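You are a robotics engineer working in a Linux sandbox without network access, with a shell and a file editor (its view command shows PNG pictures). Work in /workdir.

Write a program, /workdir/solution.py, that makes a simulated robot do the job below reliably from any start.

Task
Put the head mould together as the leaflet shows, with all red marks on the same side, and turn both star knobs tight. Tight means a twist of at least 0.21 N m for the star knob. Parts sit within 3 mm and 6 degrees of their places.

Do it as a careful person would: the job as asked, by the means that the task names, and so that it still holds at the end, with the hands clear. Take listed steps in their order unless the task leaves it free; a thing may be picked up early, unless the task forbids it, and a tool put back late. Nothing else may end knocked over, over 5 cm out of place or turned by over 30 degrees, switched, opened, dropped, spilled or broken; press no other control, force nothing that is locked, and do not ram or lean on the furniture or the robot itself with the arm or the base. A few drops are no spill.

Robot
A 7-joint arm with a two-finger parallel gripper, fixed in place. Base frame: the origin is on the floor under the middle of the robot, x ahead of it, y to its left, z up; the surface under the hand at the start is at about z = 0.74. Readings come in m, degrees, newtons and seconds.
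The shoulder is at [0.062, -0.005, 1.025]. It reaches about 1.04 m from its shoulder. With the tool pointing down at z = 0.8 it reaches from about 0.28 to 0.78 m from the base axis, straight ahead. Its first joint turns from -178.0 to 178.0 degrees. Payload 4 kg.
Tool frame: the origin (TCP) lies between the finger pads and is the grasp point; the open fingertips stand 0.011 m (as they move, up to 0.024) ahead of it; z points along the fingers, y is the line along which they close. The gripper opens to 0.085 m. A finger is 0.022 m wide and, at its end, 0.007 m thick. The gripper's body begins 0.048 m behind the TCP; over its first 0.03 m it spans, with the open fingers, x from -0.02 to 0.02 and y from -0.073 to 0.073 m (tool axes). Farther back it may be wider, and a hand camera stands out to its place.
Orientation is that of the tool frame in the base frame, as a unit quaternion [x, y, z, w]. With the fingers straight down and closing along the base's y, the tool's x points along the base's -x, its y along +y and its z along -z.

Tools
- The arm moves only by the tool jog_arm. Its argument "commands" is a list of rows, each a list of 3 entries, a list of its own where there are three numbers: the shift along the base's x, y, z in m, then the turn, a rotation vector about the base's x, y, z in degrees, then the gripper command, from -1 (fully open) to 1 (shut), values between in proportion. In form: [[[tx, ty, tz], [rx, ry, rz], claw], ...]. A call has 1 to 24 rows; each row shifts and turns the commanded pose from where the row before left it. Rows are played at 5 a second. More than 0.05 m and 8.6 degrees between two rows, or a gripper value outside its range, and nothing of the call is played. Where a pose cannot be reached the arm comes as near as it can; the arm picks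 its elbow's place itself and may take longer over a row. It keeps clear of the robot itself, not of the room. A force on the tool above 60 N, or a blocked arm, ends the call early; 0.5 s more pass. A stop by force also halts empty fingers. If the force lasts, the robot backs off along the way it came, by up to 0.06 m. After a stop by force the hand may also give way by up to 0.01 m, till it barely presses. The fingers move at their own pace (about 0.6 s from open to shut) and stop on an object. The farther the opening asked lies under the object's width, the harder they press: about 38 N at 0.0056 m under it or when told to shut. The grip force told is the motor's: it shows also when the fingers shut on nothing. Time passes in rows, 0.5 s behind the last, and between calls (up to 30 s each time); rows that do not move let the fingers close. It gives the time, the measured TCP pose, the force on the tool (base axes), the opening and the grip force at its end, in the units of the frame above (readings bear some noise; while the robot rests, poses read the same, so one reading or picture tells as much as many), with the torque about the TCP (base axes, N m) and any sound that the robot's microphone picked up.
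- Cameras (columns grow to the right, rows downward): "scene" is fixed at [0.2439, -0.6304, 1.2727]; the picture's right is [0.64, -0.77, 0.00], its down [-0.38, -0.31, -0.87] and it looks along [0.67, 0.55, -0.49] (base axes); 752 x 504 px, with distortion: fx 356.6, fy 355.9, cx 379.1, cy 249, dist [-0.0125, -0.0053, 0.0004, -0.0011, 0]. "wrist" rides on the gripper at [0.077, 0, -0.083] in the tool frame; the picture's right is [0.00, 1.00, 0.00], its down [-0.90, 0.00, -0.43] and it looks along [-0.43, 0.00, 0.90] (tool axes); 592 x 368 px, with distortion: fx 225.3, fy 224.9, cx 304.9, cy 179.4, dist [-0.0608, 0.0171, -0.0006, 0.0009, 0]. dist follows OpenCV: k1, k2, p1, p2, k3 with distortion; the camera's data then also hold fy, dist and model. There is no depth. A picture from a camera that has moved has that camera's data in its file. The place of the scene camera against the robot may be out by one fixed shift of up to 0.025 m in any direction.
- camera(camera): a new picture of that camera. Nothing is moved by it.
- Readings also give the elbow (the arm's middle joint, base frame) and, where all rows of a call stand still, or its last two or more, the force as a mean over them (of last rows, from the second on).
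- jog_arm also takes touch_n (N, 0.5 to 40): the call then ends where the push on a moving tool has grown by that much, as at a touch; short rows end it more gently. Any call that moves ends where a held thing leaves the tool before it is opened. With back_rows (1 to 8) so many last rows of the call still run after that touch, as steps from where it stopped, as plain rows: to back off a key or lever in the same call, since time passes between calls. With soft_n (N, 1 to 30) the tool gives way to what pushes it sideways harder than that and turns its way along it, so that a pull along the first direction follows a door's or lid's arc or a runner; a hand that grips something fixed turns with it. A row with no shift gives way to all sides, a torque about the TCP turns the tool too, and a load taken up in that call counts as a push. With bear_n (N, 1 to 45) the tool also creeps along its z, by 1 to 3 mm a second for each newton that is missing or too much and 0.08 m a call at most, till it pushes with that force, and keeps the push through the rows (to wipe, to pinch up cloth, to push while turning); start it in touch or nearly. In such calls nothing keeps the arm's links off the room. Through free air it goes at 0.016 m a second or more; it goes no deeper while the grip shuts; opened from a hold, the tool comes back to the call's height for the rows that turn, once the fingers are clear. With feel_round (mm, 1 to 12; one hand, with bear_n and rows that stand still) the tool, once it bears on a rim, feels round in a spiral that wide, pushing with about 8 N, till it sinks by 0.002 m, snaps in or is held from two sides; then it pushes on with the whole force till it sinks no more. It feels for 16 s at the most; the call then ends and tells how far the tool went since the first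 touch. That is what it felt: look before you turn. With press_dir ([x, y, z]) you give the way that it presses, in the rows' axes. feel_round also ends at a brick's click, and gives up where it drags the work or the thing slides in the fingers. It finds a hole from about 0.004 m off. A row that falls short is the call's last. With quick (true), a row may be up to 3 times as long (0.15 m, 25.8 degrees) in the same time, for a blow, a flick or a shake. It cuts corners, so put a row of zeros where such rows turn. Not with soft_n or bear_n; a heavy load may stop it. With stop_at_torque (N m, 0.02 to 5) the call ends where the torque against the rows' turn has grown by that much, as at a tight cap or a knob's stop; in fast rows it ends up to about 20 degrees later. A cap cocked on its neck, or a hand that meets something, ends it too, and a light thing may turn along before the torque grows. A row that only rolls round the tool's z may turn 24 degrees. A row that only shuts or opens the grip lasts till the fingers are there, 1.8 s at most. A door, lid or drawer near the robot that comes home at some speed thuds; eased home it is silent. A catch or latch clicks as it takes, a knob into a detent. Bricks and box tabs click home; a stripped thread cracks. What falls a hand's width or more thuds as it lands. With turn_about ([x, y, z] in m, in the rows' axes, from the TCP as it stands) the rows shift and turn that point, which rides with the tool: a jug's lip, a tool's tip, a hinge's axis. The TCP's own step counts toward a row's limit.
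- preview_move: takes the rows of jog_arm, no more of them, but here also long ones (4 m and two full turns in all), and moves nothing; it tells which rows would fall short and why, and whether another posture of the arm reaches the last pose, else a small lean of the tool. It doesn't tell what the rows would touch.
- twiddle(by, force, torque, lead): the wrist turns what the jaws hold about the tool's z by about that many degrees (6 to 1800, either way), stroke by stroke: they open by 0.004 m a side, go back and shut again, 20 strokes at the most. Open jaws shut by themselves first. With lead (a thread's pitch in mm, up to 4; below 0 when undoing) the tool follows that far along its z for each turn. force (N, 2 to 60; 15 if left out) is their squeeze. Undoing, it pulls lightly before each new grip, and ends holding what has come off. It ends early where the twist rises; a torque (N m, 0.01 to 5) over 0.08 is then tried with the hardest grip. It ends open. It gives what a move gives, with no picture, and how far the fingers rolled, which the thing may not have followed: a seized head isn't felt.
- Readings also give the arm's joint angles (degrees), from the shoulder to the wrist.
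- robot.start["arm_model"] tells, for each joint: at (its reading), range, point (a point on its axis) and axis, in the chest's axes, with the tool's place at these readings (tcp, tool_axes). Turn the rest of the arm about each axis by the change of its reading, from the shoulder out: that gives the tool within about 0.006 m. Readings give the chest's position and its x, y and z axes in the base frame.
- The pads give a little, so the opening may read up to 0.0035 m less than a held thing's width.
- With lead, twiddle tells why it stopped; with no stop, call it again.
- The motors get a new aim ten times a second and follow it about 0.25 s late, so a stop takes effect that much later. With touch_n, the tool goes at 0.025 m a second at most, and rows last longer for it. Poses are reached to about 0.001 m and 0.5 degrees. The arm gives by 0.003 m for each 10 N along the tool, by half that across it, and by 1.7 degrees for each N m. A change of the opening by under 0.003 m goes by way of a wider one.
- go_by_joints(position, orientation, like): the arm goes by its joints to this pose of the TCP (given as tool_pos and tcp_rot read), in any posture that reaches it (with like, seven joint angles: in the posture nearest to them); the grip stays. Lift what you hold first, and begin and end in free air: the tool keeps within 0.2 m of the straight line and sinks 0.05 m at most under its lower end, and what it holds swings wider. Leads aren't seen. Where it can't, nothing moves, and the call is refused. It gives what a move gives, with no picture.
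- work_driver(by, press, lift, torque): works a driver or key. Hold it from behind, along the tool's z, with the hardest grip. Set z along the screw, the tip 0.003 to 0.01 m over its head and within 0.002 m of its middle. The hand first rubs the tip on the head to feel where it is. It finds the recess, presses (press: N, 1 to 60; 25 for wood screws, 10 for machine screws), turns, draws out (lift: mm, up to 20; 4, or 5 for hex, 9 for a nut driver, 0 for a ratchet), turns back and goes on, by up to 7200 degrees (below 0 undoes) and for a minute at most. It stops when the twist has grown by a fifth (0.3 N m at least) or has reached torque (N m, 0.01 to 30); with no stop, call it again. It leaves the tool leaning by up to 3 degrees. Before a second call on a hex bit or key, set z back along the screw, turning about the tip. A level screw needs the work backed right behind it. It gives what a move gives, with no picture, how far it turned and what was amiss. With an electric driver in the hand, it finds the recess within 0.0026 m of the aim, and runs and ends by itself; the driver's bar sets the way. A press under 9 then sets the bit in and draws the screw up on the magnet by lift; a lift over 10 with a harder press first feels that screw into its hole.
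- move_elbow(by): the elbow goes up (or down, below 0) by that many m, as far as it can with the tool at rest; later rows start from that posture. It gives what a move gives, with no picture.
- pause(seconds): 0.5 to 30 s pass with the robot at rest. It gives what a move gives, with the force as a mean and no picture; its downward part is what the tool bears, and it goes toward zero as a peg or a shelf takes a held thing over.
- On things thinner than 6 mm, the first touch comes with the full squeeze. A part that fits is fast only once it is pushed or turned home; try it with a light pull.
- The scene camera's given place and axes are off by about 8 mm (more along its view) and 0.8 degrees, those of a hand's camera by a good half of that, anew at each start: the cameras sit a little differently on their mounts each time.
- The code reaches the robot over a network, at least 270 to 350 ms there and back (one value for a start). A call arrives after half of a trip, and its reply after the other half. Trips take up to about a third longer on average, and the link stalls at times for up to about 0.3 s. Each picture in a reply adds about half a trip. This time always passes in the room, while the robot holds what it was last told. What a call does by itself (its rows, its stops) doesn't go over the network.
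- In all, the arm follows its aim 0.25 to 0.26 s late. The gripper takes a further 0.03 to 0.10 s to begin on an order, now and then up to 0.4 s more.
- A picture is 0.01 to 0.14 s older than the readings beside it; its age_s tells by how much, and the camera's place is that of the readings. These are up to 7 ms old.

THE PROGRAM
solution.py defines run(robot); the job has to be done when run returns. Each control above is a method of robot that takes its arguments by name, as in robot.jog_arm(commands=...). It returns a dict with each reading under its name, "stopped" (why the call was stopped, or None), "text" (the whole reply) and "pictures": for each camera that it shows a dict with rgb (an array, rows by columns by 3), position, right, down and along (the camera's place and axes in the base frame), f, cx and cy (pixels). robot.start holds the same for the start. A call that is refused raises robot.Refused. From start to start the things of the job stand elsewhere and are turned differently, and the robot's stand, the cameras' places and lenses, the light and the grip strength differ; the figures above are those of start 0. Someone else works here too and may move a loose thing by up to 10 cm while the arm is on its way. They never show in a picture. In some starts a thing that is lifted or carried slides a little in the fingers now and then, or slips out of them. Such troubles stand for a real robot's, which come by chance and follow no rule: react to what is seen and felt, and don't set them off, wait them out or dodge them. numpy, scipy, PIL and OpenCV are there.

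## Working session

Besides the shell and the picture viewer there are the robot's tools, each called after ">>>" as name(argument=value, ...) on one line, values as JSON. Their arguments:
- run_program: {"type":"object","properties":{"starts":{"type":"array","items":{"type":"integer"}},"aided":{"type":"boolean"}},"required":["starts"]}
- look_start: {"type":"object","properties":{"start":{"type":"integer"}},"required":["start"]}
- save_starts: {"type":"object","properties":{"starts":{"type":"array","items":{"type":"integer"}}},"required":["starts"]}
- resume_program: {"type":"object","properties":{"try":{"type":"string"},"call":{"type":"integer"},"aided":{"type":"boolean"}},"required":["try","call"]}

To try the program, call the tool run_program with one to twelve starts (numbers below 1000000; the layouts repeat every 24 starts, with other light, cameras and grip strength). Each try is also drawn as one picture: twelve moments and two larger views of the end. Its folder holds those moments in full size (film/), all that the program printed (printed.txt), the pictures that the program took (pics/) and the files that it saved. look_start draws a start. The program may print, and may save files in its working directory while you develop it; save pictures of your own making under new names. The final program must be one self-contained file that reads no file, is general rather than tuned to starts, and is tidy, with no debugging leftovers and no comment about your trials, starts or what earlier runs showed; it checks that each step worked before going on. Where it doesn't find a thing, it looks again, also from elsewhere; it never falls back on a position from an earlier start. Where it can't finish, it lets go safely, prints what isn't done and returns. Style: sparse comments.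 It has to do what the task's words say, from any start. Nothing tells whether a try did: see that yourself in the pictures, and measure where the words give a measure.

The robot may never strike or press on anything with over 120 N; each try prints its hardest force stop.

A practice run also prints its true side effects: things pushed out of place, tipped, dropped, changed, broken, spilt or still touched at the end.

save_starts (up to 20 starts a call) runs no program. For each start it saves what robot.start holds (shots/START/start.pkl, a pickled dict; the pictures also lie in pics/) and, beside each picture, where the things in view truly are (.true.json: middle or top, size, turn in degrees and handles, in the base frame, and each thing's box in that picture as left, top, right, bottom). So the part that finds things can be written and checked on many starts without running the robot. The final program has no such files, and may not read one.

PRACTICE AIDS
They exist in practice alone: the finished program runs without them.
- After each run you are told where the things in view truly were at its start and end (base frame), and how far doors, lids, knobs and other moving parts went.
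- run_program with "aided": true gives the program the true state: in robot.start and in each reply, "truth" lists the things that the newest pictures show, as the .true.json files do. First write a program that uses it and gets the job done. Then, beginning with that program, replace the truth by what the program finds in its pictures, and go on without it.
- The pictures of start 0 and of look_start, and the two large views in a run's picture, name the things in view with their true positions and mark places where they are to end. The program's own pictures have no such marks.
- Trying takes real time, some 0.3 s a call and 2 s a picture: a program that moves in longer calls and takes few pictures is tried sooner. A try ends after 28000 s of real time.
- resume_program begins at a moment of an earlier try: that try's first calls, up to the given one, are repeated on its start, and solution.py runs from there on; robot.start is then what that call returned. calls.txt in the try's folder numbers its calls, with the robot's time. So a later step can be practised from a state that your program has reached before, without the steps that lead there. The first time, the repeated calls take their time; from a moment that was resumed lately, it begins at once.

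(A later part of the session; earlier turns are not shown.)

```bash
cd /workdir/dev; cat src/c_vision.py
```

```text
# ---------------------------------------------------------------- seeing

def tip_reach(gap):
    """How far the fingertips stand ahead of the TCP."""
    return 11 + 0.925 * (np.sqrt(57.1 ** 2 - (gap / 2 - 5) ** 2) - 43.05)


def finger_pieces(gap):
    """The fingers and their links as convex pieces in the tool frame, each between two rectangles."""
    tip, h = tip_reach(gap), gap / 2
    pieces = [((11, h, h + 7.5, tip), (11, h, h + 9, tip - 8)),
              ((11, h, h + 11, tip - 8), (11, h, h + 14, tip - 38)),
              ((20, h + 1, h + 15, tip - 38), (20, 6, 22, -82)),
              ((15, h + 8, h + 20, tip - 38), (15, h + 8, h + 35, tip - 46)),
              ((15, h + 8, h + 35, tip - 46), (17, 20, 73, -85))]
    return [np.array([(x * half, side * y, z) for half, inner, outer, z in piece
                      for x in (-1, 1) for y in (inner, outer)]) for piece in pieces for side in (-1, 1)]


def sample(image, pixels, mode=cv2.INTER_LINEAR):
    return cv2.remap(image, pixels.astype(np.float32), None, mode)


def ramp(x, zero, one):
    return np.clip((x - zero) / (one - zero), 0, 1)


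class View:
    """An undistorted wrist picture. `mount` is the shared correction of the camera's given pose."""

    def __init__(self, picture, tool, gap, mount):
        self.K = np.array([[picture['f'], 0, picture['cx']], [0, picture['fy'], picture['cy']], [0, 0, 1]])
        axes = np.array([picture['right'], picture['down'], picture['along']]).T
        self.given = frame(np.array(picture['position']) * 1000, Rotation.from_matrix(axes))
        self.mount, self.tool, self.gap = mount, tool, gap
        rgb = np.asarray(picture['rgb'], np.float32)
        maps = cv2.initUndistortRectifyMap(self.K, np.array(picture['dist']), None, self.K,
                                           rgb.shape[1::-1], cv2.CV_32FC1)
        rgb = cv2.remap(rgb, *maps, cv2.INTER_CUBIC, borderMode=cv2.BORDER_REPLICATE)
        self.image = cv2.GaussianBlur(rgb.clip(0, 255), (0, 0), 0.6)
        self.prepare()

    def prepare(self):
        self.clear = self.clear_of_hand()
        self.colours = self.classify()
        self.field = self.edge_field()

    @property
    def T(self):
        return self.given @ self.mount

    @property
    def eye(self):
        return self.T[:3, 3]

    def project(self, points):
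        P = (self.K @ inv(self.T)[:3]).astype(points.dtype)
        q = points.reshape(-1, 3) @ P[:, :3].T + P[:, 3]
        return (q[:, :2] / q[:, 2:].clip(1)).reshape(*points.shape[:-1], 2)

    def shows(self, points):
        x, y = np.rint(self.project(points)).astype(int).T
        rows, columns = self.clear.shape
        return self.clear[y.clip(0, rows - 1), x.clip(0, columns - 1)] > 0

    def clear_of_hand(self):
        clear = np.zeros(self.image.shape[:2], np.uint8)
        clear[4:-4, 4:-4] = 1
        for piece in finger_pieces(self.gap) + [corners((-38, -42, -85), (38, 42, -65))]:
            pixels = np.rint(self.project(apply(self.tool, piece))).astype(np.int32)
            cv2.fillConvexPoly(clear, cv2.convexHull(pixels), 0)
        return cv2.erode(clear, np.ones((3, 3), np.uint8))

    def classify(self):
        logs = np.log(self.image + 6)
        u, v, light = logs[..., 0] - logs[..., 1], logs[..., 2] - logs[..., 1], logs.mean(2)
        green = (u < -0.11) & (v < -0.07) & (self.clear > 0)
        if not green.any():
            return np.zeros((*u.shape, 7), np.float32)
        u, v, light = (c - np.median(c[green]) for c in (u, v, light))
        grey = ramp(np.hypot(u - 0.2, v - 0.18), 0.22, 0.12)
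        return np.dstack([grey * ramp(light, -0.7, -0.3),
                          grey,
                          grey * ramp(light, 0.2, -0.2),
                          ramp(u, 0.3, 0.5) * ramp(v, -0.2, -0.05),
                          ramp(u - v, 0.15, 0.35) * ramp(v, 0.05, -0.1),
                          ramp(np.hypot(u, v), 0.17, 0.09),
                          ramp(v - u, 0.2, 0.35)])

    def edge_field(self):
        """Edge direction as a doubled angle, of length near 1 on any clear edge."""
        gx = cv2.Sobel(self.image, cv2.CV_32F, 1, 0, scale=1 / 8)
        gy = cv2.Sobel(self.image, cv2.CV_32F, 0, 1, scale=1 / 8)
        xx, xy, yy = (cv2.GaussianBlur((a * b).sum(2) * self.clear, (0, 0), 0.7)
                      for a, b in ((gx, gx), (gx, gy), (gy, gy)))
        strength = xx + yy + 14
        return np.dstack([(yy - xx) / strength, -2 * xy / strength, np.ones_like(xx)]) * self.clear[..., None]

    def agreement(self, points, tangents):
        pixels = self.project(points)
        along = self.project(points + tangents) - pixels
        x, y = along[..., 0], along[..., 1]
        found = sample(self.field, pixels)
        value = (found[..., 0] * (x * x - y * y) + found[..., 1] * 2 * x * y) / (x * x + y * y + 1e-6)
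        return value.clip(0), found[..., 2]

    def colour_at(self, points, colours):
        pixels = np.rint(self.project(points)).astype(int)
        rows, columns = self.clear.shape
        y, x = pixels[..., 1].clip(0, rows - 1), pixels[..., 0].clip(0, columns - 1)
        return self.colours[y, x, colours.astype(int)] * self.clear[y, x], self.clear[y, x]

    def outline(self, thing, others=()):
        """Edge points, their tangents, spots and their colours that this view should show."""
        T, eye = thing.T, self.eye
        edges, spots = thing.kind.shape.seen_from(apply(inv(T), eye), T[2, :3])
        points = apply(T, np.vstack([edges[:, :3], spots[:, :3]]))
        shown = self.shows(points)
        for other in others:
            shown &= ~other.hides(points, eye)
        n = len(edges)
        return (points[:n][shown[:n]], edges[shown[:n], 3:] @ T[:3, :3].T,
                points[n:][shown[n:]], spots[shown[n:], 6])

    def edge_offsets(self, points, tangents, reach):
        """Normals of the projected edges, and how far along them the picture's edges lie."""
        pixels = self.project(points)
        along = unit(self.project(points + 0.1 * tangents) - pixels)
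        normals = along[:, ::-1] * (-1, 1)
        steps = np.arange(-reach - 1, reach + 1.01, 0.25)
        lines = pixels[:, None] + steps[:, None] * normals[:, None]
        profile = sum(sample(self.image, lines + k * along[:, None], cv2.INTER_CUBIC) for k in (-1, 0, 1)) / 3
        slope = norm(profile[:, 4:] - profile[:, :-4], axis=2)
        before, here, after, steps = slope[:, :-2], slope[:, 1:-1], slope[:, 2:], steps[3:-3]
        peaks = (here >= before) & (here > after) & (here > 4)
        peaks &= sample(self.clear, lines[:, 3:-3], cv2.INTER_NEAREST) > 0
        best = (peaks * np.sqrt(here) * np.exp(-(steps / reach) ** 2)).argmax(1)
        a, b, c = (x[np.arange(len(best)), best] for x in (before, here, after))
        return normals, steps[best] + 0.125 * (a - c) / np.minimum(a - 2 * b + c, -1e-6), peaks.any(1)


def judge(thing, views, others=()):
    """Scores from 0 to 1 how well the edges alone, and edges and colours together, bear the thing out."""
    sums = np.zeros(5)
    for view in views:
        points, tangents, spots, colours = view.outline(thing, others)
        if len(points) > 5:
            weight = (250 / norm(view.eye - thing.centre)) ** 2
            edge, _ = view.agreement(points[None], tangents[None])
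            normals, offsets, found = view.edge_offsets(points, tangents, 1.5)
            rarity = 1 / (((normals @ normals.T) ** 8).mean(1) + 0.1)
            edge = edge[0] * found * ramp(abs(offsets), 1.5, 0.5) * rarity / rarity.mean()
            colour, _ = view.colour_at(spots, colours)
            sums += weight * np.array([edge.sum(), len(edge), colour.sum(), len(colour), 1])
    thing.edges = sums[0] / (sums[1] + 10)
    thing.score = thing.edges * (sums[2] + 0.5) / (sums[3] + 0.6)
    thing.evidence = (thing.score - 0.2) * thing.kind.shape.spacing * sums[1] / (sums[4] + 1e-6)
    return thing


def refine(thing, views, slack, others=(), reaches=(4, 2.5, 1.5, 1.5), axes=np.eye(3), mount=None):
    """Pulls the thing's edges onto those in the views.

    `slack` is the expected error along and about `axes`. A given `mount` is fitted too, in place.
    """
    thing = Thing(thing.kind, thing.T)
    slack = np.r_[slack, (5, 5, 10, 0.7, 0.7, 0.7) if mount is not None else ()]
    stiffness, total = np.diag(1 / slack ** 2), np.zeros(len(slack))
    for reach in reaches:
        rows, errors, centre = [], [], thing.centre
        for view in views:
            points, tangents, _, _ = view.outline(thing, others)
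            if len(points) < 6:
                continue
            normals, offsets, found = view.edge_offsets(points, tangents, reach)
            local = apply(inv(view.T), points)
            pull = normals * np.diag(view.K)[:2] / local[:, 2:]
            pull = np.c_[pull, -(pull * local[:, :2]).sum(1) / local[:, 2]]
            push = pull @ view.T[:3, :3].T
            row = np.c_[push @ axes, np.radians(np.cross(points - centre, push)) @ axes,
                        -pull, -np.radians(np.cross(local, pull))]
            rows.append(row[found, :len(slack)])
            errors.append(offsets[found])
        if not rows:
            break
        J, error, step = np.vstack(rows), np.concatenate(errors), np.zeros(len(slack))
        for _ in range(10):
            weighted = J.T / (1 + ((error - J @ step) / max(0.4, reach / 4)) ** 2)
            step = np.linalg.solve(weighted @ J + stiffness, weighted @ error - stiffness @ total)
        total += step
        turn = Rotation.from_rotvec(axes @ step[3:6], degrees=True)
        thing.T = frame(centre + axes @ step[:3], turn) @ moved(thing.T, -centre)
        if mount is not None:
            mount[:] = mount @ frame(step[6:9], Rotation.from_rotvec(step[9:], degrees=True))
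    return judge(thing, views, others)


@functools.cache
def template(kind, way):
    return Template(kind, kind.rests[way])


class Template:
    """A kind's outlines in one resting pose from all sides, for trying many places at once."""

    def __init__(self, kind, rest):
        self.kind, self.rest = kind, rest
        period = kind.period if abs(rest[2, 2]) > 0.99 else 360
        self.yaws = np.arange(0, max(period, 1), 4 if kind.size[0] > 100 else 10)
        edges, spots = [], []
        for zenith, azimuth in itertools.product(range(4, 72, 8), range(0, 360, 15)):
            eye = pose(yaw=azimuth, pitch=zenith)[:3, 2] * 320
            e, s = kind.shape.seen_from(apply(inv(rest), eye), rest[2, :3])
            s = s if len(s) else kind.shape.spots
            e, s = (x[np.linspace(0, len(x) - 1, n).round().astype(int)] for x, n in ((e, 48), (s, 10)))
            edges.append(np.c_[apply(rest, e[:, :3]), e[:, 3:] @ rest[:3, :3].T])
            spots.append(np.c_[apply(rest, s[:, :3]), s[:, 6]])
        self.edges = np.reshape(edges, (9, 24, -1, 6)).astype(np.float32)
        self.spots = np.reshape(spots, (9, 24, -1, 4)).astype(np.float32)

    def scores(self, views, places, yaw, others):
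        spin = pose(yaw=yaw)[:3, :3].T.astype(np.float32)
        points, tangents, spots = self.edges[..., :3] @ spin, self.edges[..., 3:] @ spin, self.spots[..., :3] @ spin

        def colour(view, side, at):
            return view.colour_at(spots[side] + at, self.spots[side][..., 3])

        def edge(view, side, at):
            value, shown = view.agreement(points[side] + at, tangents[side])
            for other in others:
                shown *= ~other.hides((points[side] + at).reshape(-1, 3), view.eye).reshape(shown.shape)
            return value * shown, shown

        result = np.ones(len(places))
        for measure, doubt in ((colour, 0.3), (edge, 10)):
            total, count = np.zeros(len(places)), np.full(len(places), float(doubt))
            for view in views:
                index = np.flatnonzero((result > 0.45) & view.shows(places))[:32000]
                if len(index):
                    ray = view.eye - places[index]
                    zenith = np.degrees(np.arccos(unit(ray)[:, 2]))
                    side = (zenith // 8).clip(0, 8).astype(int), np.rint((heading(ray.T) - yaw) / 15).astype(int) % 24
                    value, shown = measure(view, side, places[index, None])
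                    weight = (250 / norm(ray, axis=1)) ** 2
                    total[index] += weight * value.sum(1)
                    count[index] += weight * shown.sum(1)
            result *= total / count
        return result

    def search(self, views, places, count, others=()):
        """The best few poses on the given places."""
        if not len(places):
            return []
        places = places.astype(np.float32)
        scores = np.array([self.scores(views, places, yaw, others) for yaw in self.yaws])
        best, found = scores.max(0), []
        while len(found) < count and best.max() > 0.2:
            i = best.argmax()
            found.append(Thing(self.kind, pose(places[i], self.yaws[scores[:, i].argmax()]) @ self.rest))
            best[norm(places - places[i], axis=1) < 12] = 0
        return found
```

```bash
cd /workdir/dev; cat src/d_bench.py src/e_arm.py
```

```text
# ---------------------------------------------------------------- the bench

CELL, CELLS = 2.0, 720
FLAT = (20, 20, 0.3, 0.01, 0.01, 20)
FREE = (10, 10, 10, 15, 15, 20)


def least_score(kind):
    return 0.42 if kind.size[0] > 40 else 0.28


def disc(radius):
    size = 2 * round(radius / CELL) + 1
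    return cv2.getStructuringElement(cv2.MORPH_ELLIPSE, (size, size))


def depth_inside(mask):
    return CELL * cv2.distanceTransform(mask.astype(np.uint8), cv2.DIST_L2, 5)


class Bench:
    """Maps of the bench from above, put together from many views."""

    def __init__(self, views, base):
        self.views, self.level = views, base.T[2, 3]
        self.origin = base.T[:2, 3] - CELL * CELLS / 2
        self.weights = [self.steep_part(view) for view in views]
        self.busy = [1 - view.colours[..., [TABLE, MAT]].max(2) for view in views]
        self.map_trays()
        self.clutter = np.zeros_like(self.relief)
        self.covered = self.share(self.busy, 9, unseen=1)
        self.girth = depth_inside(cv2.morphologyEx(np.uint8(self.covered > 0.4), cv2.MORPH_CLOSE, disc(8)))
        self.bulky = cv2.morphologyEx(np.uint8(self.covered > 0.8), cv2.MORPH_OPEN, disc(60)) > 0

    def cells(self, points):
        index = np.rint((np.asarray(points)[..., :2] - self.origin) / CELL).astype(int).clip(0, CELLS - 1)
        return index[..., 1], index[..., 0]

    def places(self, mask, heights):
        return np.c_[self.origin + CELL * np.c_[columns, rows], self.level + heights[mask]]

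    def footprint(self, points):
        mask = np.zeros((CELLS, CELLS), np.uint8)
        cv2.fillConvexPoly(mask, cv2.convexHull(np.int32(np.c_[self.cells(points)[::-1]])), 1)
        return mask

    @staticmethod
    def steep_part(view):
        rows, columns = np.indices(view.clear.shape)
        rays = unit(np.dstack([columns, rows, np.ones_like(rows)]) @ (view.T[:3, :3] @ inv(view.K)).T)
        return np.float32(view.clear * (rays[..., 2] < -0.55))

    def share(self, images, height, unseen=0.0):
        """Mean of the images over the views, on a level plane."""
        plane = np.array([[CELL, 0, self.origin[0]], [0, CELL, self.origin[1]], [0, 0, self.level + height], [0, 0, 1]])
        sums = np.zeros((CELLS, CELLS, 2), np.float32)
        for view, image, weight in zip(self.views, images, self.weights):
            sums += cv2.warpPerspective(np.dstack([image * weight, weight]), view.K @ inv(view.T)[:3] @ plane,
                                        (CELLS, CELLS), flags=cv2.INTER_LINEAR | cv2.WARP_INVERSE_MAP)
        return (sums[..., 0] + unseen * 1e-3) / (sums[..., 1] + 1e-3)

    def map_trays(self):
        blue = self.share([view.colours[..., MAT] for view in self.views], 4) > 0.4
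        blue = cv2.morphologyEx(np.uint8(blue), cv2.MORPH_OPEN, disc(2))
        count, labels, stats, _ = cv2.connectedComponentsWithStats(cv2.morphologyEx(blue, cv2.MORPH_CLOSE, disc(10)))
        floors = np.zeros((CELLS, CELLS), np.uint8)
        for i in range(1, count):
            if stats[i, cv2.CC_STAT_AREA] * CELL ** 2 > 8000:
                box = cv2.boxPoints(cv2.minAreaRect(np.argwhere(labels == i)[:, ::-1].astype(np.int32)))
                cv2.fillConvexPoly(floors, np.int32(np.rint(box)), 1)
        outside = depth_inside(cv2.morphologyEx(floors, cv2.MORPH_OPEN, disc(14)) == 0)
        self.trays = outside < 16
        self.floor = np.float32(4 * (outside < 8))
        self.relief = np.float32(self.trays * (4 + 12 * ramp(outside, 3, 11)))

    def hides(self, points, eye):
        hidden = np.zeros(len(points), bool)
        for height in (9, 12, 15.5):
            part = (self.level + height - points[:, 2]) / (eye[2] - points[:, 2])
            hidden |= (part > 0) & (self.relief[self.cells(points + part[:, None] * (eye - points))] > height)
        return hidden

    def candidates(self, kind, way, zone):
        rest = template(kind, way)
        narrowest = np.ptp(apply(rest.rest, kind.points), axis=0)[:2].min()
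        zone = zone & ~self.bulky & (self.girth > max(0, narrowest / 2 - 11))
        if narrowest > 22:
            zone = zone & (np.indices(zone.shape).sum(0) % 2 == 0)
        slack = FLAT if way == 0 else (20, 20, 1, 2, 2, 20)
        return [refine(thing, self.views, slack, [self], reaches=(3, 2, 1.5))
                for thing in rest.search(self.views, self.places(zone, self.floor), 10, [self])]

    def find(self, wanted, known, ways):
        """Looks for the wanted kinds, lying in the given ways, beside the known things."""
        zone = sum(self.footprint(thing.points) for thing in known) == 0
        candidates = [thing for kind in dict.fromkeys(wanted) for way in ways if way < len(kind.rests)
                      for thing in self.candidates(kind, way, zone)]
        wanted, found = list(wanted), []
        for thing in sorted(candidates, key=lambda thing: -thing.evidence):
            area = self.footprint(thing.points) > 0
            if thing.kind in wanted and thing.score > least_score(thing.kind) and zone[area].mean() > 0.7:
                wanted.remove(thing.kind)
                found.append(thing)
                zone &= ~area
        return found

    def map_clutter(self, known):
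        """Heights of whatever is neither a tray nor a known thing. What was not seen counts too."""
        explained = np.uint8(sum(self.footprint(thing.points) for thing in known) > 0)
        explained = cv2.dilate(explained, disc(10)) | cv2.dilate(np.uint8(self.trays), disc(6))
        standing = cv2.morphologyEx(np.uint8((self.covered > 0.75) & (explained == 0)), cv2.MORPH_OPEN, disc(4)) > 0
        slope, heights = 20 + 3 * depth_inside(standing), np.zeros(standing.shape, np.float32)
        for height in (25, 40, 60, 100, 160, 280):
            heights[standing] = height
            standing &= self.share(self.busy, height, unseen=1) > 0.75
        self.clutter = np.minimum(heights, slope)
# ---------------------------------------------------------------- the arm

SHOULDER = np.array([60.0, 0.0, 1025.0])
WRIST_TO_TCP, WRIST_REACH = 309.0, 722.0
CAMERA_AT, CAMERA_ALONG = np.array([77.0, 0, -83]), np.array([-0.43, 0, 0.903])
FULL_GAP = 85.0
STILL = (np.zeros(3), np.zeros(3))


class Setback(Exception):
    """A step went wrong and may be tried again."""


def pointing_down(at, yaw, pitch=0.0):
    """At yaw 0 the camera is on the -x side; a positive pitch leans the hand towards its camera."""
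    return pose(at, yaw, 180 - pitch)


def wrist_of(T):
    return T[..., :3, 3] - WRIST_TO_TCP * T[..., :3, 2] - SHOULDER


def roll_of(T):
    """About the angle of the last joint at this pose."""
    return wrap(heading(T[..., :3, 1].T) + 90 - heading(wrist_of(T).T))


def within_reach(T):
    """The pose, drawn in towards the robot as far as is needed to reach it."""
    wrist = wrist_of(T)
    excess = norm(wrist[:2]) - np.sqrt(WRIST_REACH ** 2 - wrist[2] ** 2)
    return moved(T, -max(0, excess) * direction(heading(wrist)))


class Chain:
    def __init__(self, start):
        model, axes, origin = start['arm_model'], np.array(start['chest axes']), np.array(start['chest position'])
        self.zero, self.limits = np.radians(model['at']), np.radians(model['range'])
        self.points = (np.array(model['point']) @ axes + origin) * 1000
        self.axes = unit(np.array(model['axis']) @ axes)
        self.tool = frame((np.array(model['tcp']) @ axes + origin) * 1000,
                          Rotation.from_matrix((np.array(model['tool_axes']) @ axes).T))

    def forward(self, joints):
        T, points, axes = np.eye(4), [], []
        for point, axis, angle in zip(self.points, self.axes, joints - self.zero):
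            points.append(apply(T, point))
            axes.append(T[:3, :3] @ axis)
            turn = Rotation.from_rotvec(axis * angle)
            T = T @ frame(point - turn.apply(point), turn)
        return T @ self.tool, np.array(points), np.array(axes)

    def joints_for(self, target):
        """Elbow-up joint angles in degrees, or None if the pose is out of reach."""
        margin = np.array([0.25, 0.2, 0.25, 0.1, 0.25, 0.1, 0.25])
        upright = np.array([0, 0, 3, 0, 0, 0, 0])
        roll, solutions = roll_of(target), []
        for seed in [roll] + [roll - 360 * np.sign(roll)] * int(abs(roll) > 135):
            joints = np.radians([heading(wrist_of(target)), 40, 0, 80, 0, 57, seed])
            for i in range(60):
                T, points, axes = self.forward(joints)
                error = np.r_[target[:3, 3] - T[:3, 3], 300 * np.radians(turn_between(T, target))]
                over = joints.clip(self.limits[:, 0] + margin, self.limits[:, 1] - margin) - joints
                rows = np.vstack([np.cross(axes, T[:3, 3] - points).T, 300 * axes.T,
                                  np.diag(300 * (over != 0)), np.diag(upright), 4 * np.eye(7)])
                step = np.linalg.lstsq(rows, np.r_[error, 300 * over, -upright * joints, np.zeros(7)], rcond=None)[0]
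                if abs(step).max() < 1e-3:
                    break
                joints += step * min(1, 0.4 * 0.95 ** i / abs(step).max())
            if norm(error) < 4:
                solutions.append(np.degrees(joints))
        return min(solutions, key=lambda q: abs(q[2]), default=None)


class Arm:
    def __init__(self, robot):
        self.robot, self.state = robot, robot.start
        self.chain = Chain(robot.start)
        self.mount = np.eye(4)
        self.opening = self.gap

    @property
    def tool(self):
        return frame(np.array(self.state['tool_pos']) * 1000, Rotation.from_quat(self.state['tcp_rot']))

    @property
    def gap(self):
        return float(np.clip(self.state['finger_gap'] * 1000, 0, FULL_GAP))

    def look(self):
        return View(self.robot.camera(camera='wrist')['pictures']['wrist'], self.tool, self.gap, self.mount)

    def jog(self, steps, **options):
        """Plays (shift, turn) steps; False if they were cut short."""
        claw = float(np.clip(1 - 2 * self.opening / FULL_GAP, -1, 1))
        rows = [[(np.asarray(shift) / 1000).tolist(), np.asarray(turn, float).tolist(), claw] for shift, turn in steps]
        for i in range(0, len(rows), 24):
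            self.state = self.robot.jog_arm(commands=rows[i:i + 24], **options)
            if self.state['stopped'] or 'out of reach' in self.state['text']:
                return False
        return True

    def open_to(self, gap):
        self.opening = gap
        self.jog([STILL])

    def follow(self, poses, step=25.0, **options):
        steps = []
        for A, B in zip([self.tool, *poses], poses):
            shift, turn = B[:3, 3] - A[:3, 3], turn_between(A, B)
            n = int(np.ceil(max(norm(shift) / step, norm(turn) / 8, 1e-6)))
            steps += [(shift / n, turn / n)] * n
        return self.jog(steps, **options)

    def rise(self, by, step=25.0, **options):
        return self.follow([raised(self.tool, by)], step, **options)

    def settle(self, target, tolerance=0.3):
        for _ in range(7):
            shift, turn = target[:3, 3] - self.tool[:3, 3], turn_between(self.tool, target)
            if norm(shift[:2]) < tolerance and abs(shift[2]) < 2 * tolerance and norm(turn) < 2 * tolerance:
                return
            if norm(shift) > 10 or norm(turn) > 5 or not self.jog([(0.6 * shift, 0.5 * turn), STILL]):
                return

    def sweep(self, target):
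        """Poses on the straight way to the target, turning the way that the last joint allows."""
        ends, yaws, leans = (self.tool, target), [], []
        joints = self.chain.joints_for(target)
        for T, roll in zip(ends, (self.state['joint angles'][6], roll_of(target) if joints is None else joints[6])):
            yaws.append(heading(wrist_of(T)) - 180 + roll + wrap(roll_of(T) - roll))
            leans.append(turn_between(pointing_down(T[:3, 3], yaws[-1]), T))
        a, b = (np.r_[T[:3, 3], yaw, lean] for T, yaw, lean in zip(ends, yaws, leans))
        n = int(max(norm((b - a)[:3]) / 20, norm((b - a)[3:]) / 7)) + 2
        return [frame(p[:3], Rotation.from_rotvec(p[4:], degrees=True)) @ pointing_down((0, 0, 0), p[3])
                for p in np.linspace(a, b, n)]

    def swing_to(self, target):
        """Goes by the joints, which also puts the elbow back up."""
        joints = self.chain.joints_for(target)
        if joints is None:
            return False
        try:
            self.state = self.robot.go_by_joints(position=(target[:3, 3] / 1000).tolist(), like=joints.tolist(),
                                                 orientation=Rotation.from_matrix(target[:3, :3]).as_quat().tolist())
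        except self.robot.Refused:
            return False
        return not self.state['stopped']
```

```bash
cd /workdir/dev; cat src/f_grasps.py
```

```text
# ---------------------------------------------------------------- choosing grasps

HAND_BODY = [((-41, -45, -150), (41, 45, -70)), ((-50, -50, -310), (50, 50, -132)),
             ((40, -25, -116), (108, 25, -72)), ((-70, -22, -144), (-38, 22, -91)),
             ((45, -48, -195), (90, 48, -145))]
PITCHES = (0, 8, -8, 16, -16, 24, -24, 32, -32, 40, -40, 47, -47, 54, -54, -60)
HOVER, RELEASE = 45.0, 10.0


def lattice(piece, spacing):
    """Points on the surface of a convex piece given by its eight corners."""
    piece = piece.reshape(2, 2, 2, 3)
    counts = [int(norm(np.diff(piece, axis=axis), axis=3).max() / spacing) + 2 for axis in range(3)]
    a, b, c = (np.linspace((1, 0), (0, 1), n) for n in counts)
    surface = np.ones(counts, bool)
    surface[1:-1, 1:-1, 1:-1] = False
    return np.einsum('ai,bj,ck,ijkd->abcd', a, b, c, piece)[surface]


@functools.cache
def hand_points(gap):
    pieces = finger_pieces(gap)
    return np.vstack([lattice(piece, 5) for piece in pieces[:4]] + [lattice(piece, 11) for piece in pieces[4:]]
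                     + [lattice(corners(*box), 14) for box in HAND_BODY])


class Obstacles:
    """Heights of everything on the bench, also grown sideways by several margins."""

    def __init__(self, bench, things):
        self.bench = bench
        heights = np.maximum(bench.relief, bench.clutter)
        for thing in things:
            for solid in thing.kind.shape.solids():
                points = apply(thing.T, solid)
                heights = np.maximum(heights, bench.footprint(points) * np.float32(points[:, 2].max() - bench.level))
        self.grown = {margin: cv2.dilate(heights, disc(margin)) for margin in (0, 2, 6, 12, 20)}

    def overlap(self, points, margin):
        return (self.grown[margin][self.bench.cells(points)] + self.bench.level - points[..., 2]).max(-1)

    def crowding(self, points):
        """Cost of bringing the points straight down to where they are."""
        cells, height = self.bench.cells(points), points[:, 2] - self.bench.level
        depths = [(self.grown[margin][cells] - height).max() for margin in (0, 2, 6, 12)]
        return np.inf if depths[0] > 3 else np.dot((20, 6, 2, 0.6), ramp(np.array(depths), -0.9, 1))


class Grasp:
    def __init__(self, thing, tool, width, opening, cost):
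        self.thing, self.tool, self.width, self.opening, self.cost = thing, tool, width, opening, cost
        self.hold = inv(thing.T) @ tool
        self.goal = None


def strain(tools, roll_weight):
    """Cost of tool poses for the arm; infinite where it cannot hover over them."""
    stretch = np.maximum(norm(wrist_of(tools), axis=-1), norm(wrist_of(tools) + (0, 0, HOVER), axis=-1))
    cost = 2 * ramp(stretch, 660, WRIST_REACH) + roll_weight * ramp(abs(roll_of(tools)), 110, 175) ** 2
    return np.where((stretch > WRIST_REACH) | (tools[..., 2, 2] > -0.45), np.inf, cost)


def pad_contact(thing, attitude, width, low):
    """The tool pose with the pads' lowest corner `low` over the thing's foot, and how deep they then hold."""
    tip = tip_reach(width)
    x, z = np.meshgrid(np.arange(-11, 11.1, 1.0), tip - np.arange(0, 36, 0.5))
    pad = apply(attitude, np.c_[x.ravel(), np.zeros(x.size), z.ravel()])
    lift = thing.points[:, 2].min() + low - pad[:, 2].min()
    waist = apply(thing.T, thing.kind.waist)
    bottom, top = waist[:, 2].min(), waist[:, 2].max()
    touching = pad[(pad[:, 2] + lift > bottom - 0.5) & (pad[:, 2] + lift < top + 0.5)]
    if not len(touching):
        return None, 0
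    return moved(attitude, (*(waist.mean(0) - touching.mean(0))[:2], lift)), top - lift - pad[:, 2].min()


def grasps_on(thing, obstacles):
    kind, grasps = thing.kind, []
    upright = tilt(thing.T) < 25
    for angle, width, cost in kind.jaws:
        closing = thing.T[:3, :3] @ direction(angle)
        if abs(closing[2]) > 0.35:
            continue
        for pitch, (rank, low) in itertools.product(PITCHES, enumerate(kind.lows if upright else (1.3, 8, 16, 26))):
            tool, depth = pad_contact(thing, pointing_down((0, 0, 0), heading(closing) - 90, pitch), width, low)
            if depth < 4 or not np.isfinite(strain(tool, 2)):
                continue
            effort = cost + strain(tool, 2) + (pitch / 20) ** 2 + abs(pitch) / 20 + 0.7 * rank + 60 * closing[2] ** 2
            options = [(obstacles.crowding(apply(tool, hand_points(width + spare))) + penalty, width + spare)
                       for spare, penalty in ((18, 0), (11, 0.4), (6, 1.5))]
            crowding, opening = min(options)
            if np.isfinite(crowding):
                grasps.append(Grasp(thing, tool, width, opening, effort + crowding))
    return sorted(grasps, key=lambda grasp: grasp.cost)


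def best_transfer(grasps, goals, extra, obstacles, chain, limit=60.0):
    """The cheapest grasp that also brings its thing to one of the goals."""
    best, goals = None, np.array(goals)
    for grasp in grasps:
        if grasp.cost + np.min(extra) >= limit:
            break
        tools = goals @ grasp.hold
        lean = np.degrees(np.arccos(-tools[:, 2, 2].clip(-1, 1)))
        costs = grasp.cost + extra + strain(tools, 7) + (lean / 30) ** 2 + 100 * tools[:, 2, 1] ** 2
        for i in np.argsort(costs)[:60]:
            if costs[i] >= limit:
                break
            cost = costs[i] + obstacles.crowding(apply(tools[i], hand_points(grasp.width + RELEASE)))
            if cost < limit:
                if chain.joints_for(grasp.tool) is None:
                    break
                if chain.joints_for(tools[i]) is not None:
                    best, limit, grasp.goal = grasp, cost - 0.05, i
    return best
```

```bash
cd /workdir/dev; cat src/g_job.py
```

```text
# ---------------------------------------------------------------- the job

THREAD_LEAD, TIGHT = 1.25, 0.3
PLATE_TOP, KNOB_WIDTH = 78.0, 28.0


class Seat:
    """Where a part belongs, in the frame of the part under it, and how far it slides to get there."""

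    def __init__(self, kind, at, travel, parent=None):
        self.kind, self.offset, self.travel, self.parent = kind, pose(at), travel, parent
        self.part = None
        self.thread_left = at[2] - PLATE_TOP


def list_seats():
    pins = [Seat(PIN, (x, 0, 10), 8) for x in (-33, 33)]
    lowers = [Seat(LOWER, (x, 0, 18), 25) for x in (-33, 33)]
    uppers = [Seat(UPPER, (0, 0, 26), 6, lower) for lower in lowers]
    plate = Seat(PLATE, (0, 0, 68), 23.5)
    knobs = [Seat(KNOB, (x, 0, 85), 6.5) for x in (-73, 73)]
    return [*pins, *lowers, *uppers, plate, Seat(BUSH, (0, 0, -26), 36, plate), *knobs]


def polar(radius, azimuth, z):
    return np.r_[SHOULDER[:2], z] + radius * direction(azimuth)


class Job:
    def __init__(self, robot):
        self.arm = Arm(robot)
        self.seats = list_seats()
        self.level = NOMINAL_TABLE
        self.base = self.bench = self.held = self.lost_at = None
        self.loose, self.tight = [], []
        self.surveys, self.stale = 0, False

    @property
    def assembly(self):
        return [self.base] + [seat.part for seat in self.seats if seat.part]

    @property
    def in_hand(self):
        return [Thing(self.held.thing.kind, self.arm.tool @ inv(self.held.hold))] if self.held else []

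    def others(self, thing):
        return [other for other in self.assembly + self.loose + self.in_hand if other is not thing]

    def obstacles(self, without=None):
        return Obstacles(self.bench, [thing for thing in self.assembly + self.loose if thing is not without])

    def place_of(self, seat):
        return (seat.parent.part if seat.parent else self.base).T @ seat.offset

    # -------- moving about

    def aloft(self, T):
        return within_reach(raised(T, max(0, self.level + 175 - T[2, 3])))

    def withdraw(self):
        top = self.aloft(self.arm.tool)
        climb = top[2, 3] - self.arm.tool[2, 3]
        if climb > 3 and not self.arm.follow([within_reach(raised(self.arm.tool, min(climb, HOVER))), top]):
            raise Setback('the hand could not rise')

    def travel(self, target):
        """Takes the empty hand to the target from above."""
        self.withdraw()
        if not self.arm.swing_to(self.aloft(target)):
            return False
        return self.aloft(target)[2, 3] - target[2, 3] < 1 or self.arm.follow([target])

    def view_from(self, eye, yaw, pitch, back=0.0):
        attitude = pointing_down(eye, yaw, pitch)
        target = self.aloft(attitude @ pose(-CAMERA_AT - back * CAMERA_ALONG))
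        if self.bench and self.obstacles().overlap(apply(target, hand_points(FULL_GAP)), 20) > -15:
            return []
        if not self.travel(target):
            return []
        self.arm.open_to(FULL_GAP)
        return [self.arm.look()]

    def views_around(self, point, distance=220.0):
        azimuth = heading(point - SHOULDER)
        return [view for yaw, pitch in ((60, -15), (130, 20), (230, 20), (300, -15))
                for view in self.view_from(point, azimuth + yaw, pitch, distance)]

    def check_grip(self):
        if self.arm.gap < self.held.width - 4.5:
            self.lost_at, self.stale = self.arm.tool[:3, 3], True
            name, self.held = self.held.thing.kind.name, None
            raise Setback(f'the {name} slipped out of the fingers')

    def carry(self, target):
        """Takes the held part to the target, clear over all that is on the way."""
        obstacles = self.obstacles()
        load = apply(inv(self.held.hold), self.held.thing.kind.points)
        points = np.vstack([hand_points(self.held.width), load])
        for _ in range(2):
            poses = self.arm.sweep(target)
            heights = np.array([T[2, 3] + max(0, obstacles.overlap(apply(T, points), 20) + 20,
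                                              self.level + 40 - apply(T, load)[:, 2].min()) for T in poses])
            heights = np.max([heights, np.r_[heights[1:], 0], np.r_[0, heights[:-1]]], axis=0)
            heights = np.minimum(np.maximum.accumulate(heights), np.maximum.accumulate(heights[::-1])[::-1])
            arrived = self.arm.follow([within_reach(raised(T, z - T[2, 3])) for T, z in zip(poses, heights)])
            self.check_grip()
            if arrived:
                return
            self.withdraw()
            self.arm.swing_to(self.aloft(target))
            self.check_grip()
        raise Setback('the arm could not get there')

    # -------- finding things

    def search_base(self, views, middle, radius):
        grid = np.mgrid[-radius:radius:4, -radius:radius:4].reshape(2, -1).T
        places = np.c_[grid + middle[:2], np.full(len(grid), self.level)]
        places = places[views[-1].shows(places)]
        for angle in range(0, 360, 60):
            grey, shown = views[-1].colour_at(places + 25 * direction(angle) + (0, 0, 26), np.full(len(places), GREY))
            places = places[(grey > 0.3) | (shown == 0)]
        return template(BASE, 0).search(views, places, 5, self.in_hand)

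    def find_base(self):
        """Finds the base from high up, then fits it and the camera's mount to views from all round."""
        for radius, azimuth in itertools.product((450, 600), (0, -50, 50, -100, 100)):
            eye = polar(radius, azimuth, self.level + 420)
            high = self.view_from(eye, azimuth + 180, -30)
            fits = [refine(guess, high, (20, 20, 8, 0.01, 0.01, 10))
                    for guess in (self.search_base(high, eye, 320) if high else [])]
            base = max(fits, key=lambda fit: fit.score, default=None)
            if base is None or base.score < 0.4 or high[0].shows(base.points).mean() < 0.6:
                continue
            views = high + self.views_around(apply(base.T, (0, 0, 26)))
            base = self.calibrate(base, views, (12, 9, 6, 4, 3, 2, 1.5))
            if base.score > 0.5:
                self.base, self.level = base, base.T[2, 3]
                return views
            self.arm.mount[:] = np.eye(4)
        raise Setback('the mould base was not found')

    def calibrate(self, base, views, reaches):
        base = refine(base, views, (20, 20, 10, 0.01, 0.01, 10), reaches=reaches, mount=self.arm.mount)
        for view in views:
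            view.prepare()
        return base

    def track_base(self, views):
        """Follows the base, with all that is on it, to where the views show it."""
        def fit(guess):
            shift = guess.T @ inv(self.base.T)
            cover = [Thing(part.kind, shift @ part.T) for part in self.assembly[1:]]
            return refine(guess, views, (5, 5, 0.01, 0.01, 0.01, 5), cover + self.in_hand)

        best = fit(self.base)
        if best.edges < 0.48:
            best = max([best, *map(fit, self.search_base(views, self.base.centre, 140))], key=lambda fit: fit.evidence)
        if best.edges < 0.48:
            return False
        shift = best.T @ inv(self.base.T)
        for thing in self.assembly:
            thing.T = shift @ thing.T
        return True

    def survey(self, views=()):
        """Maps the bench and the loose parts on it, from other places each time."""
        views, first = list(views), self.bench is None
        middle = heading(self.base.centre - SHOULDER) + (0, 7, -7)[self.surveys % 3]
        self.surveys += 1
        if self.lost_at is not None:
            views += self.views_around(np.r_[self.lost_at[:2], self.level + 20])
        for radius, pitch, azimuths in ((420, -22, (-42, -14, 14, 42)), (660, -28, (36, 18, 0, -18, -36))):
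            for azimuth in middle + np.array(azimuths):
                views += self.view_from(polar(radius, azimuth, self.level + 300), azimuth + 180, pitch)
        if not self.track_base(views) and not self.track_base(self.views_around(self.base.centre, 300)):
            raise Setback('the mould base is not where it was')
        if first:
            self.base = self.calibrate(self.base, views, (2, 1.5, 1.5))
        self.bench, self.level = Bench(views, self.base), self.base.T[2, 3]
        self.loose = [fit for fit in (self.refit(thing, views) for thing in self.loose) if fit]
        for ways in ([range(1)] if first else []) + [range(6)]:
            wanted = [seat.kind for seat in self.seats if not seat.part]
            for thing in self.loose:
                wanted.remove(thing.kind)
            self.loose += self.bench.find(wanted, self.assembly + self.loose, ways)
        self.bench.map_clutter(self.assembly + self.loose)
        self.stale = False

    def refit(self, thing, views):
        fit = refine(thing, views, FLAT, [self.bench] + self.others(thing))
        return fit if fit.edges > least_score(thing.kind) + 0.04 else None

    def notice_changes(self, view):
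        for thing in [self.base] + self.loose:
            cover = [self.bench] + self.others(thing)
            in_view = norm(view.eye - thing.centre) < 350 and view.shows(thing.points).mean() > 0.8
            if in_view and len(view.outline(thing, cover)[0]) > 0.7 * len(view.outline(thing)[0]):
                self.stale |= refine(thing, [view], FLAT, cover).edges < 0.2

    # -------- picking and placing

    def free_places(self, thing, obstacles):
        """Poses in which the thing could be put down on bare table, and their costs."""
        bench, kind = self.bench, thing.kind
        room = depth_inside(obstacles.grown[0] == 0) - norm(kind.size) / 2
        sparse = (np.indices(room.shape) % 8 == 0).all(0)
        places = bench.places(sparse & (room > 8), bench.floor)
        costs = (norm(places - thing.centre, axis=1) + norm(places - self.base.centre, axis=1)) / 250
        costs += 3 * ramp(room[bench.cells(places)], 50, 8)
        costs += 30 * ramp(abs(norm((places - SHOULDER)[:, :2], axis=1) - 500), 130, 250)
        chosen = []
        for i in np.argsort(costs):
            if len(chosen) < 6 and all(norm(places[i] - places[j]) > 50 for j in chosen):
                chosen.append(i)
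        stands = [(kind.rests[0], 0)]
        if tilt(thing.T) > 120:
            stands = [(rest @ pose(yaw=spin), 0) for rest in kind.rests if 80 < tilt(rest) < 100 for spin in kind.spins]
        options = [(pose(places[i], yaw) @ rest, costs[i] + cost)
                   for i in chosen for yaw in range(0, 360, 20) for rest, cost in stands]
        return [goal for goal, _ in options], np.array([cost for _, cost in options])

    def plan(self, thing, seat):
        """A grasp that goes straight to the seat, or else one that goes by way of the table."""
        obstacles = self.obstacles(without=thing)
        grasps = grasps_on(thing, obstacles)
        spins = [pose(yaw=spin) for spin in (range(0, 360, 15) if thing.kind is KNOB else thing.kind.spins)]
        goals = [self.place_of(seat) @ spin for spin in spins]
        upright = [grasp for grasp in grasps if tilt(grasp.hold) > 160]
        grasp = best_transfer(upright, goals, 0, obstacles, self.arm.chain, limit=18)
        if grasp:
            return grasp, spins[grasp.goal], None
        goals, costs = self.free_places(thing, obstacles)
        grasp = best_transfer(grasps, goals, costs, obstacles, self.arm.chain) if goals else None
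        return grasp and (grasp, None, goals[grasp.goal])

    def pick(self, grasp):
        arm, thing = self.arm, grasp.thing
        self.withdraw()
        arm.open_to(max(grasp.opening, 60))
        if not self.travel(self.aloft(grasp.tool)):
            raise Setback(f'the arm could not get over the {thing.kind.name}')
        arm.jog([STILL])
        self.notice_changes(arm.look())
        if self.stale:
            raise Setback('something on the bench has moved')
        arm.opening = grasp.opening
        clear = max(HOVER, thing.points[:, 2].max() + 30 - grasp.tool[2, 3])
        fit = arm.follow([within_reach(raised(grasp.tool, clear))]) and self.refit(thing, [arm.look()])
        if not fit:
            self.stale, self.lost_at = True, thing.centre
            self.loose.remove(thing)
            raise Setback(f'the {thing.kind.name} is not where it was')
        thing.T = fit.T
        target = thing.T @ grasp.hold
        arm.follow([raised(target, clear - 8)])
        arm.settle(raised(target, clear - 8), 0.6)
        if not arm.follow([target], 5, touch_n=6) and arm.tool[2, 3] - target[2, 3] > 2:
            self.stale = True
            raise Setback(f'the fingers touched something beside the {thing.kind.name}')
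        arm.settle(target, 0.5)
        if grasp.opening > grasp.width + 8:
            arm.open_to(grasp.width + 4)
        arm.open_to(0)
        if not -4.5 < arm.gap - grasp.width < 2.5:
            arm.open_to(grasp.opening)
            self.stale, self.lost_at = True, thing.centre
            raise Setback(f'the fingers did not close on the {thing.kind.name}')
        grasp.hold = inv(self.squared(thing.kind, inv(arm.tool) @ thing.T, grasp.hold[:3, 1]))
        self.loose.remove(thing)
        self.held = grasp

    @staticmethod
    def squared(kind, T, closing):
        """The part's pose in the tool frame once the pads have centred it and lined it up."""
        jaw = max((direction(angle) for angle, _, _ in kind.jaws), key=lambda jaw: jaw @ closing)
        turn = Rotation.align_vectors([(0, 1, 0)], [T[:3, :3] @ jaw])[0]
        waist = apply(T, kind.waist.mean(0))
        return frame(waist * (1, 0, 1), turn) @ moved(T, -waist)

    def gauge_hold(self, view):
        """Measures how the part sits in the fingers, in which it may have slid."""
        held, tool = self.in_hand[0], self.arm.tool
        slack = (0.25, 0.1, 0.7, 0.05, 0.4, 0.1)
        fits = [refine(Thing(held.kind, raised(held.T, -slide)), [view], slack, self.assembly, (2.5, 1.5), tool[:3, :3])
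                for slide in np.arange(0, 11, 1.5)]
        best = max(fits, key=lambda fit: fit.edges + 0.1 * (fit is fits[0]))
        if best.edges > 0.33:
            self.held.hold = inv(best.T) @ tool

    def release(self):
        thing, = self.in_hand
        self.arm.open_to(self.held.width + RELEASE)
        self.held = None
        return thing

    def put_down(self, goal):
        arm = self.arm
        self.carry(raised(goal @ self.held.hold, 20))
        arm.jog([STILL])
        self.gauge_hold(arm.look())
        arm.follow([raised(goal @ self.held.hold, 12)])
        self.check_grip()
        arm.rise(-18, 2, touch_n=3)
        self.check_grip()
        thing = self.release()
        thing.T = moved(goal, (*(thing.centre - apply(goal, thing.kind.centre))[:2], 0))
        self.loose.append(thing)

    def sight_base(self):
        """Checks where the base is with the part in hand, stepping aside if the part hides it."""
        arm, start = self.arm, self.arm.tool
        side = self.base.T[:3, 1] * np.sign(self.base.T[:3, 1] @ (SHOULDER - self.base.centre))
        for shift in ((0, 0, 0), side * 55, side * 55 + (0, 0, 90), (0, 0, 120))[self.held.thing.kind is PLATE:]:
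            arm.follow([within_reach(moved(start, shift))])
            arm.jog([STILL])
            self.check_grip()
            view = arm.look()
            self.gauge_hold(view)
            if self.track_base([view]):
                return
        self.stale = True
        raise Setback('the mould base is not where it was')

    def insert(self, seat, spin):
        arm = self.arm

        def target(lift=0.0):
            return raised(self.place_of(seat) @ spin @ self.held.hold, lift)

        def shortfall():
            self.check_grip()
            return arm.tool[2, 3] - target()[2, 3]

        hover = seat.travel + 6
        self.carry(target(hover))
        self.sight_base()
        self.carry(target(hover))
        arm.follow([target(hover + 8)], 15)
        for x, y in [(0, 0), (0, 0), *(r * direction(a)[:2] for r in (0.9, 1.8) for a in range(0, 360, 60))]:
            if x == y == 0:
                arm.follow([target(hover)], 4, touch_n=8)
                self.check_grip()
                view = arm.look()
                self.gauge_hold(view)
                if seat.kind is not PLATE:
                    self.track_base([view])
            start = moved(target(hover if x == y == 0 else shortfall() + 3), arm.tool[:3, :3] @ (x, y, 0))
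            arm.follow([start], 5)
            arm.settle(start)
            arm.rise(-shortfall() - 4, 3, touch_n=5)
            if shortfall() > 1.5:
                self.gauge_hold(arm.look())
            if shortfall() < (6 if seat.kind is PIN else 1.5):
                return
            arm.rise(3)
        raise Setback(f'the {seat.kind.name} would not go in')

    def inspect(self, seat, thing):
        """Looks whether the part that was let go sits in its place."""
        arm = self.arm
        arm.follow([within_reach(raised(arm.tool, HOVER))], 15)
        arm.jog([STILL])
        views = [arm.look()]
        for _ in range(2):
            seat.part = thing
            self.track_base(views)
            place = self.place_of(seat)
            guess = Thing(thing.kind, pose(place[:3, 3], heading(thing.T[:3, 0])))
            fit = refine(guess, views, (1, 1, 1, 1, 1, 3), self.others(thing))
            if fit.edges > 0.33 and norm(fit.centre - guess.centre) < 2 and norm(turn_between(fit.T, guess.T)[:2]) < 4:
                seat.part = refine(guess, views, (1, 1, 0.01, 0.01, 0.01, 3), self.others(thing))
                return
            seat.part = None
            views = self.views_around(guess.centre, 200)
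        self.stale, self.lost_at = True, guess.centre
        raise Setback(f'the {thing.kind.name} does not sit in its place')

    def let_go(self):
        """Puts a held part down on free table."""
        if self.held:
            obstacles, self.held.cost = self.obstacles(), 0
            goals, costs = self.free_places(self.in_hand[0], obstacles)
            if goals and best_transfer([self.held], goals, costs, obstacles, self.arm.chain):
                self.put_down(goals[self.held.goal])
            else:
                self.arm.rise(self.level - self.arm.tool[2, 3], 4, touch_n=4)
                self.stale, self.lost_at = True, self.release().centre

    def fit_part(self, seat):
        for _ in range(10):
            try:
                self.let_go()
                if self.stale:
                    self.survey()
                plans = [self.plan(thing, seat) for thing in self.loose if thing.kind is seat.kind]
                if not any(plans):
                    self.stale = True
                    raise Setback(f'no {seat.kind.name} was found that the hand can take')
                grasp, spin, stopover = min(filter(None, plans), key=lambda plan: (plan[1] is None, plan[0].cost))
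                self.pick(grasp)
                if stopover is not None:
                    self.put_down(stopover)
                    continue
                self.insert(seat, spin)
                self.inspect(seat, self.release())
                return
            except Setback as setback:
                print(f'Trying again: {setback}.')
        raise Setback(f'the {seat.kind.name} could not be fitted')

    # -------- the knobs

    def knob_grip(self, knob):
        """The upright grip in the knob's flutes that leaves the wrist most room to turn."""
        grips = [raised(pointing_down(knob.T[:3, 3], heading(knob.T[:3, 0]) + spin), 5 + tip_reach(KNOB_WIDTH))
                 for spin in KNOB.spins]
        return min(grips, key=lambda grip: abs(roll_of(grip) + 60))

    def gauge_knob(self, seat):
        """Looks at the knob from above and checks the count of its turns against its height."""
        arm, knob = self.arm, seat.part
        height = self.knob_grip(knob)[2, 3] + 35
        above = pointing_down((*knob.T[:2, 3], height), heading(arm.tool[:3, 1]) - 90)
        arm.opening = KNOB_WIDTH + 14
        if norm((above - arm.tool)[:3, 3]) > 170 or not arm.follow([raised(arm.tool, height - arm.tool[2, 3]), above]):
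            self.travel(raised(self.knob_grip(knob), 35))
        arm.open_to(55)
        views = [arm.look()]
        self.track_base(views)
        stud = self.place_of(seat)
        guesses = [Thing(KNOB, raised(stud, -down) @ pose(yaw=yaw)) for down in range(8) for yaw in range(0, 60, 10)]
        guesses.sort(key=lambda guess: -judge(guess, views).edges)
        fit = max((refine(guess, views, (0.05, 0.05, 2, 0.01, 0.01, 10), reaches=(2.5, 1.5, 1.5))
                   for guess in guesses[:5]), key=lambda fit: fit.edges)
        if fit.edges < 0.33:
            raise Setback('a star knob is not on its stud')
        knob.T = fit.T
        seen = knob.T[2, 3] - self.level - PLATE_TOP
        seat.thread_left = float(np.clip(seat.thread_left, seen - 1.2, seen + 0.5))

    def turn_knob(self, seat, by):
        """Screws the knob down; True if it came up to the torque."""
        arm, grip = self.arm, self.knob_grip(seat.part)
        arm.opening = KNOB_WIDTH + 14
        if not (arm.follow(arm.sweep(raised(grip, 30))) and arm.follow([grip], 5, touch_n=8)):
            raise Setback('the fingers did not get round a star knob')
        arm.settle(grip, 0.4)
        arm.state = arm.robot.twiddle(by=float(by), force=15, torque=TIGHT, lead=THREAD_LEAD)
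        seat.thread_left -= abs(arm.state['fingers rolled']) / 360 * THREAD_LEAD
        return 'torque' in (arm.state['stopped'] or '')

    def run_down(self, seat):
        """Stops just short of the plate, which one knob alone would lever up."""
        for _ in range(6):
            self.gauge_knob(seat)
            self.turn_knob(seat, np.clip((seat.thread_left - 0.3) / THREAD_LEAD * 360, 6, 720))
            if seat.thread_left < 0.6:
                return
        raise Setback('a star knob does not run down its stud')

    def tighten(self, seats):
        """Turns the knobs in turn, a little at a time, until each stays tight after the other."""
        for seat in seats * 12:
            self.gauge_knob(seat)
            self.tight = self.tight + [seat] if self.turn_knob(seat, 120) and seat.thread_left < 1 else []
            if len(self.tight) > len(seats):
                return
        raise Setback('the star knobs did not come tight')

    def assemble(self):
        self.survey(self.find_base())
        for seat in self.seats:
            self.fit_part(seat)
            if seat.kind is KNOB:
                self.run_down(seat)
        self.tighten(self.seats[-2:])


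def run(robot):
    job = Job(robot)
    try:
        job.assemble()
    except Setback as setback:
        print(f'Stopped: {setback}.')
    job.let_go()
    job.withdraw()
```

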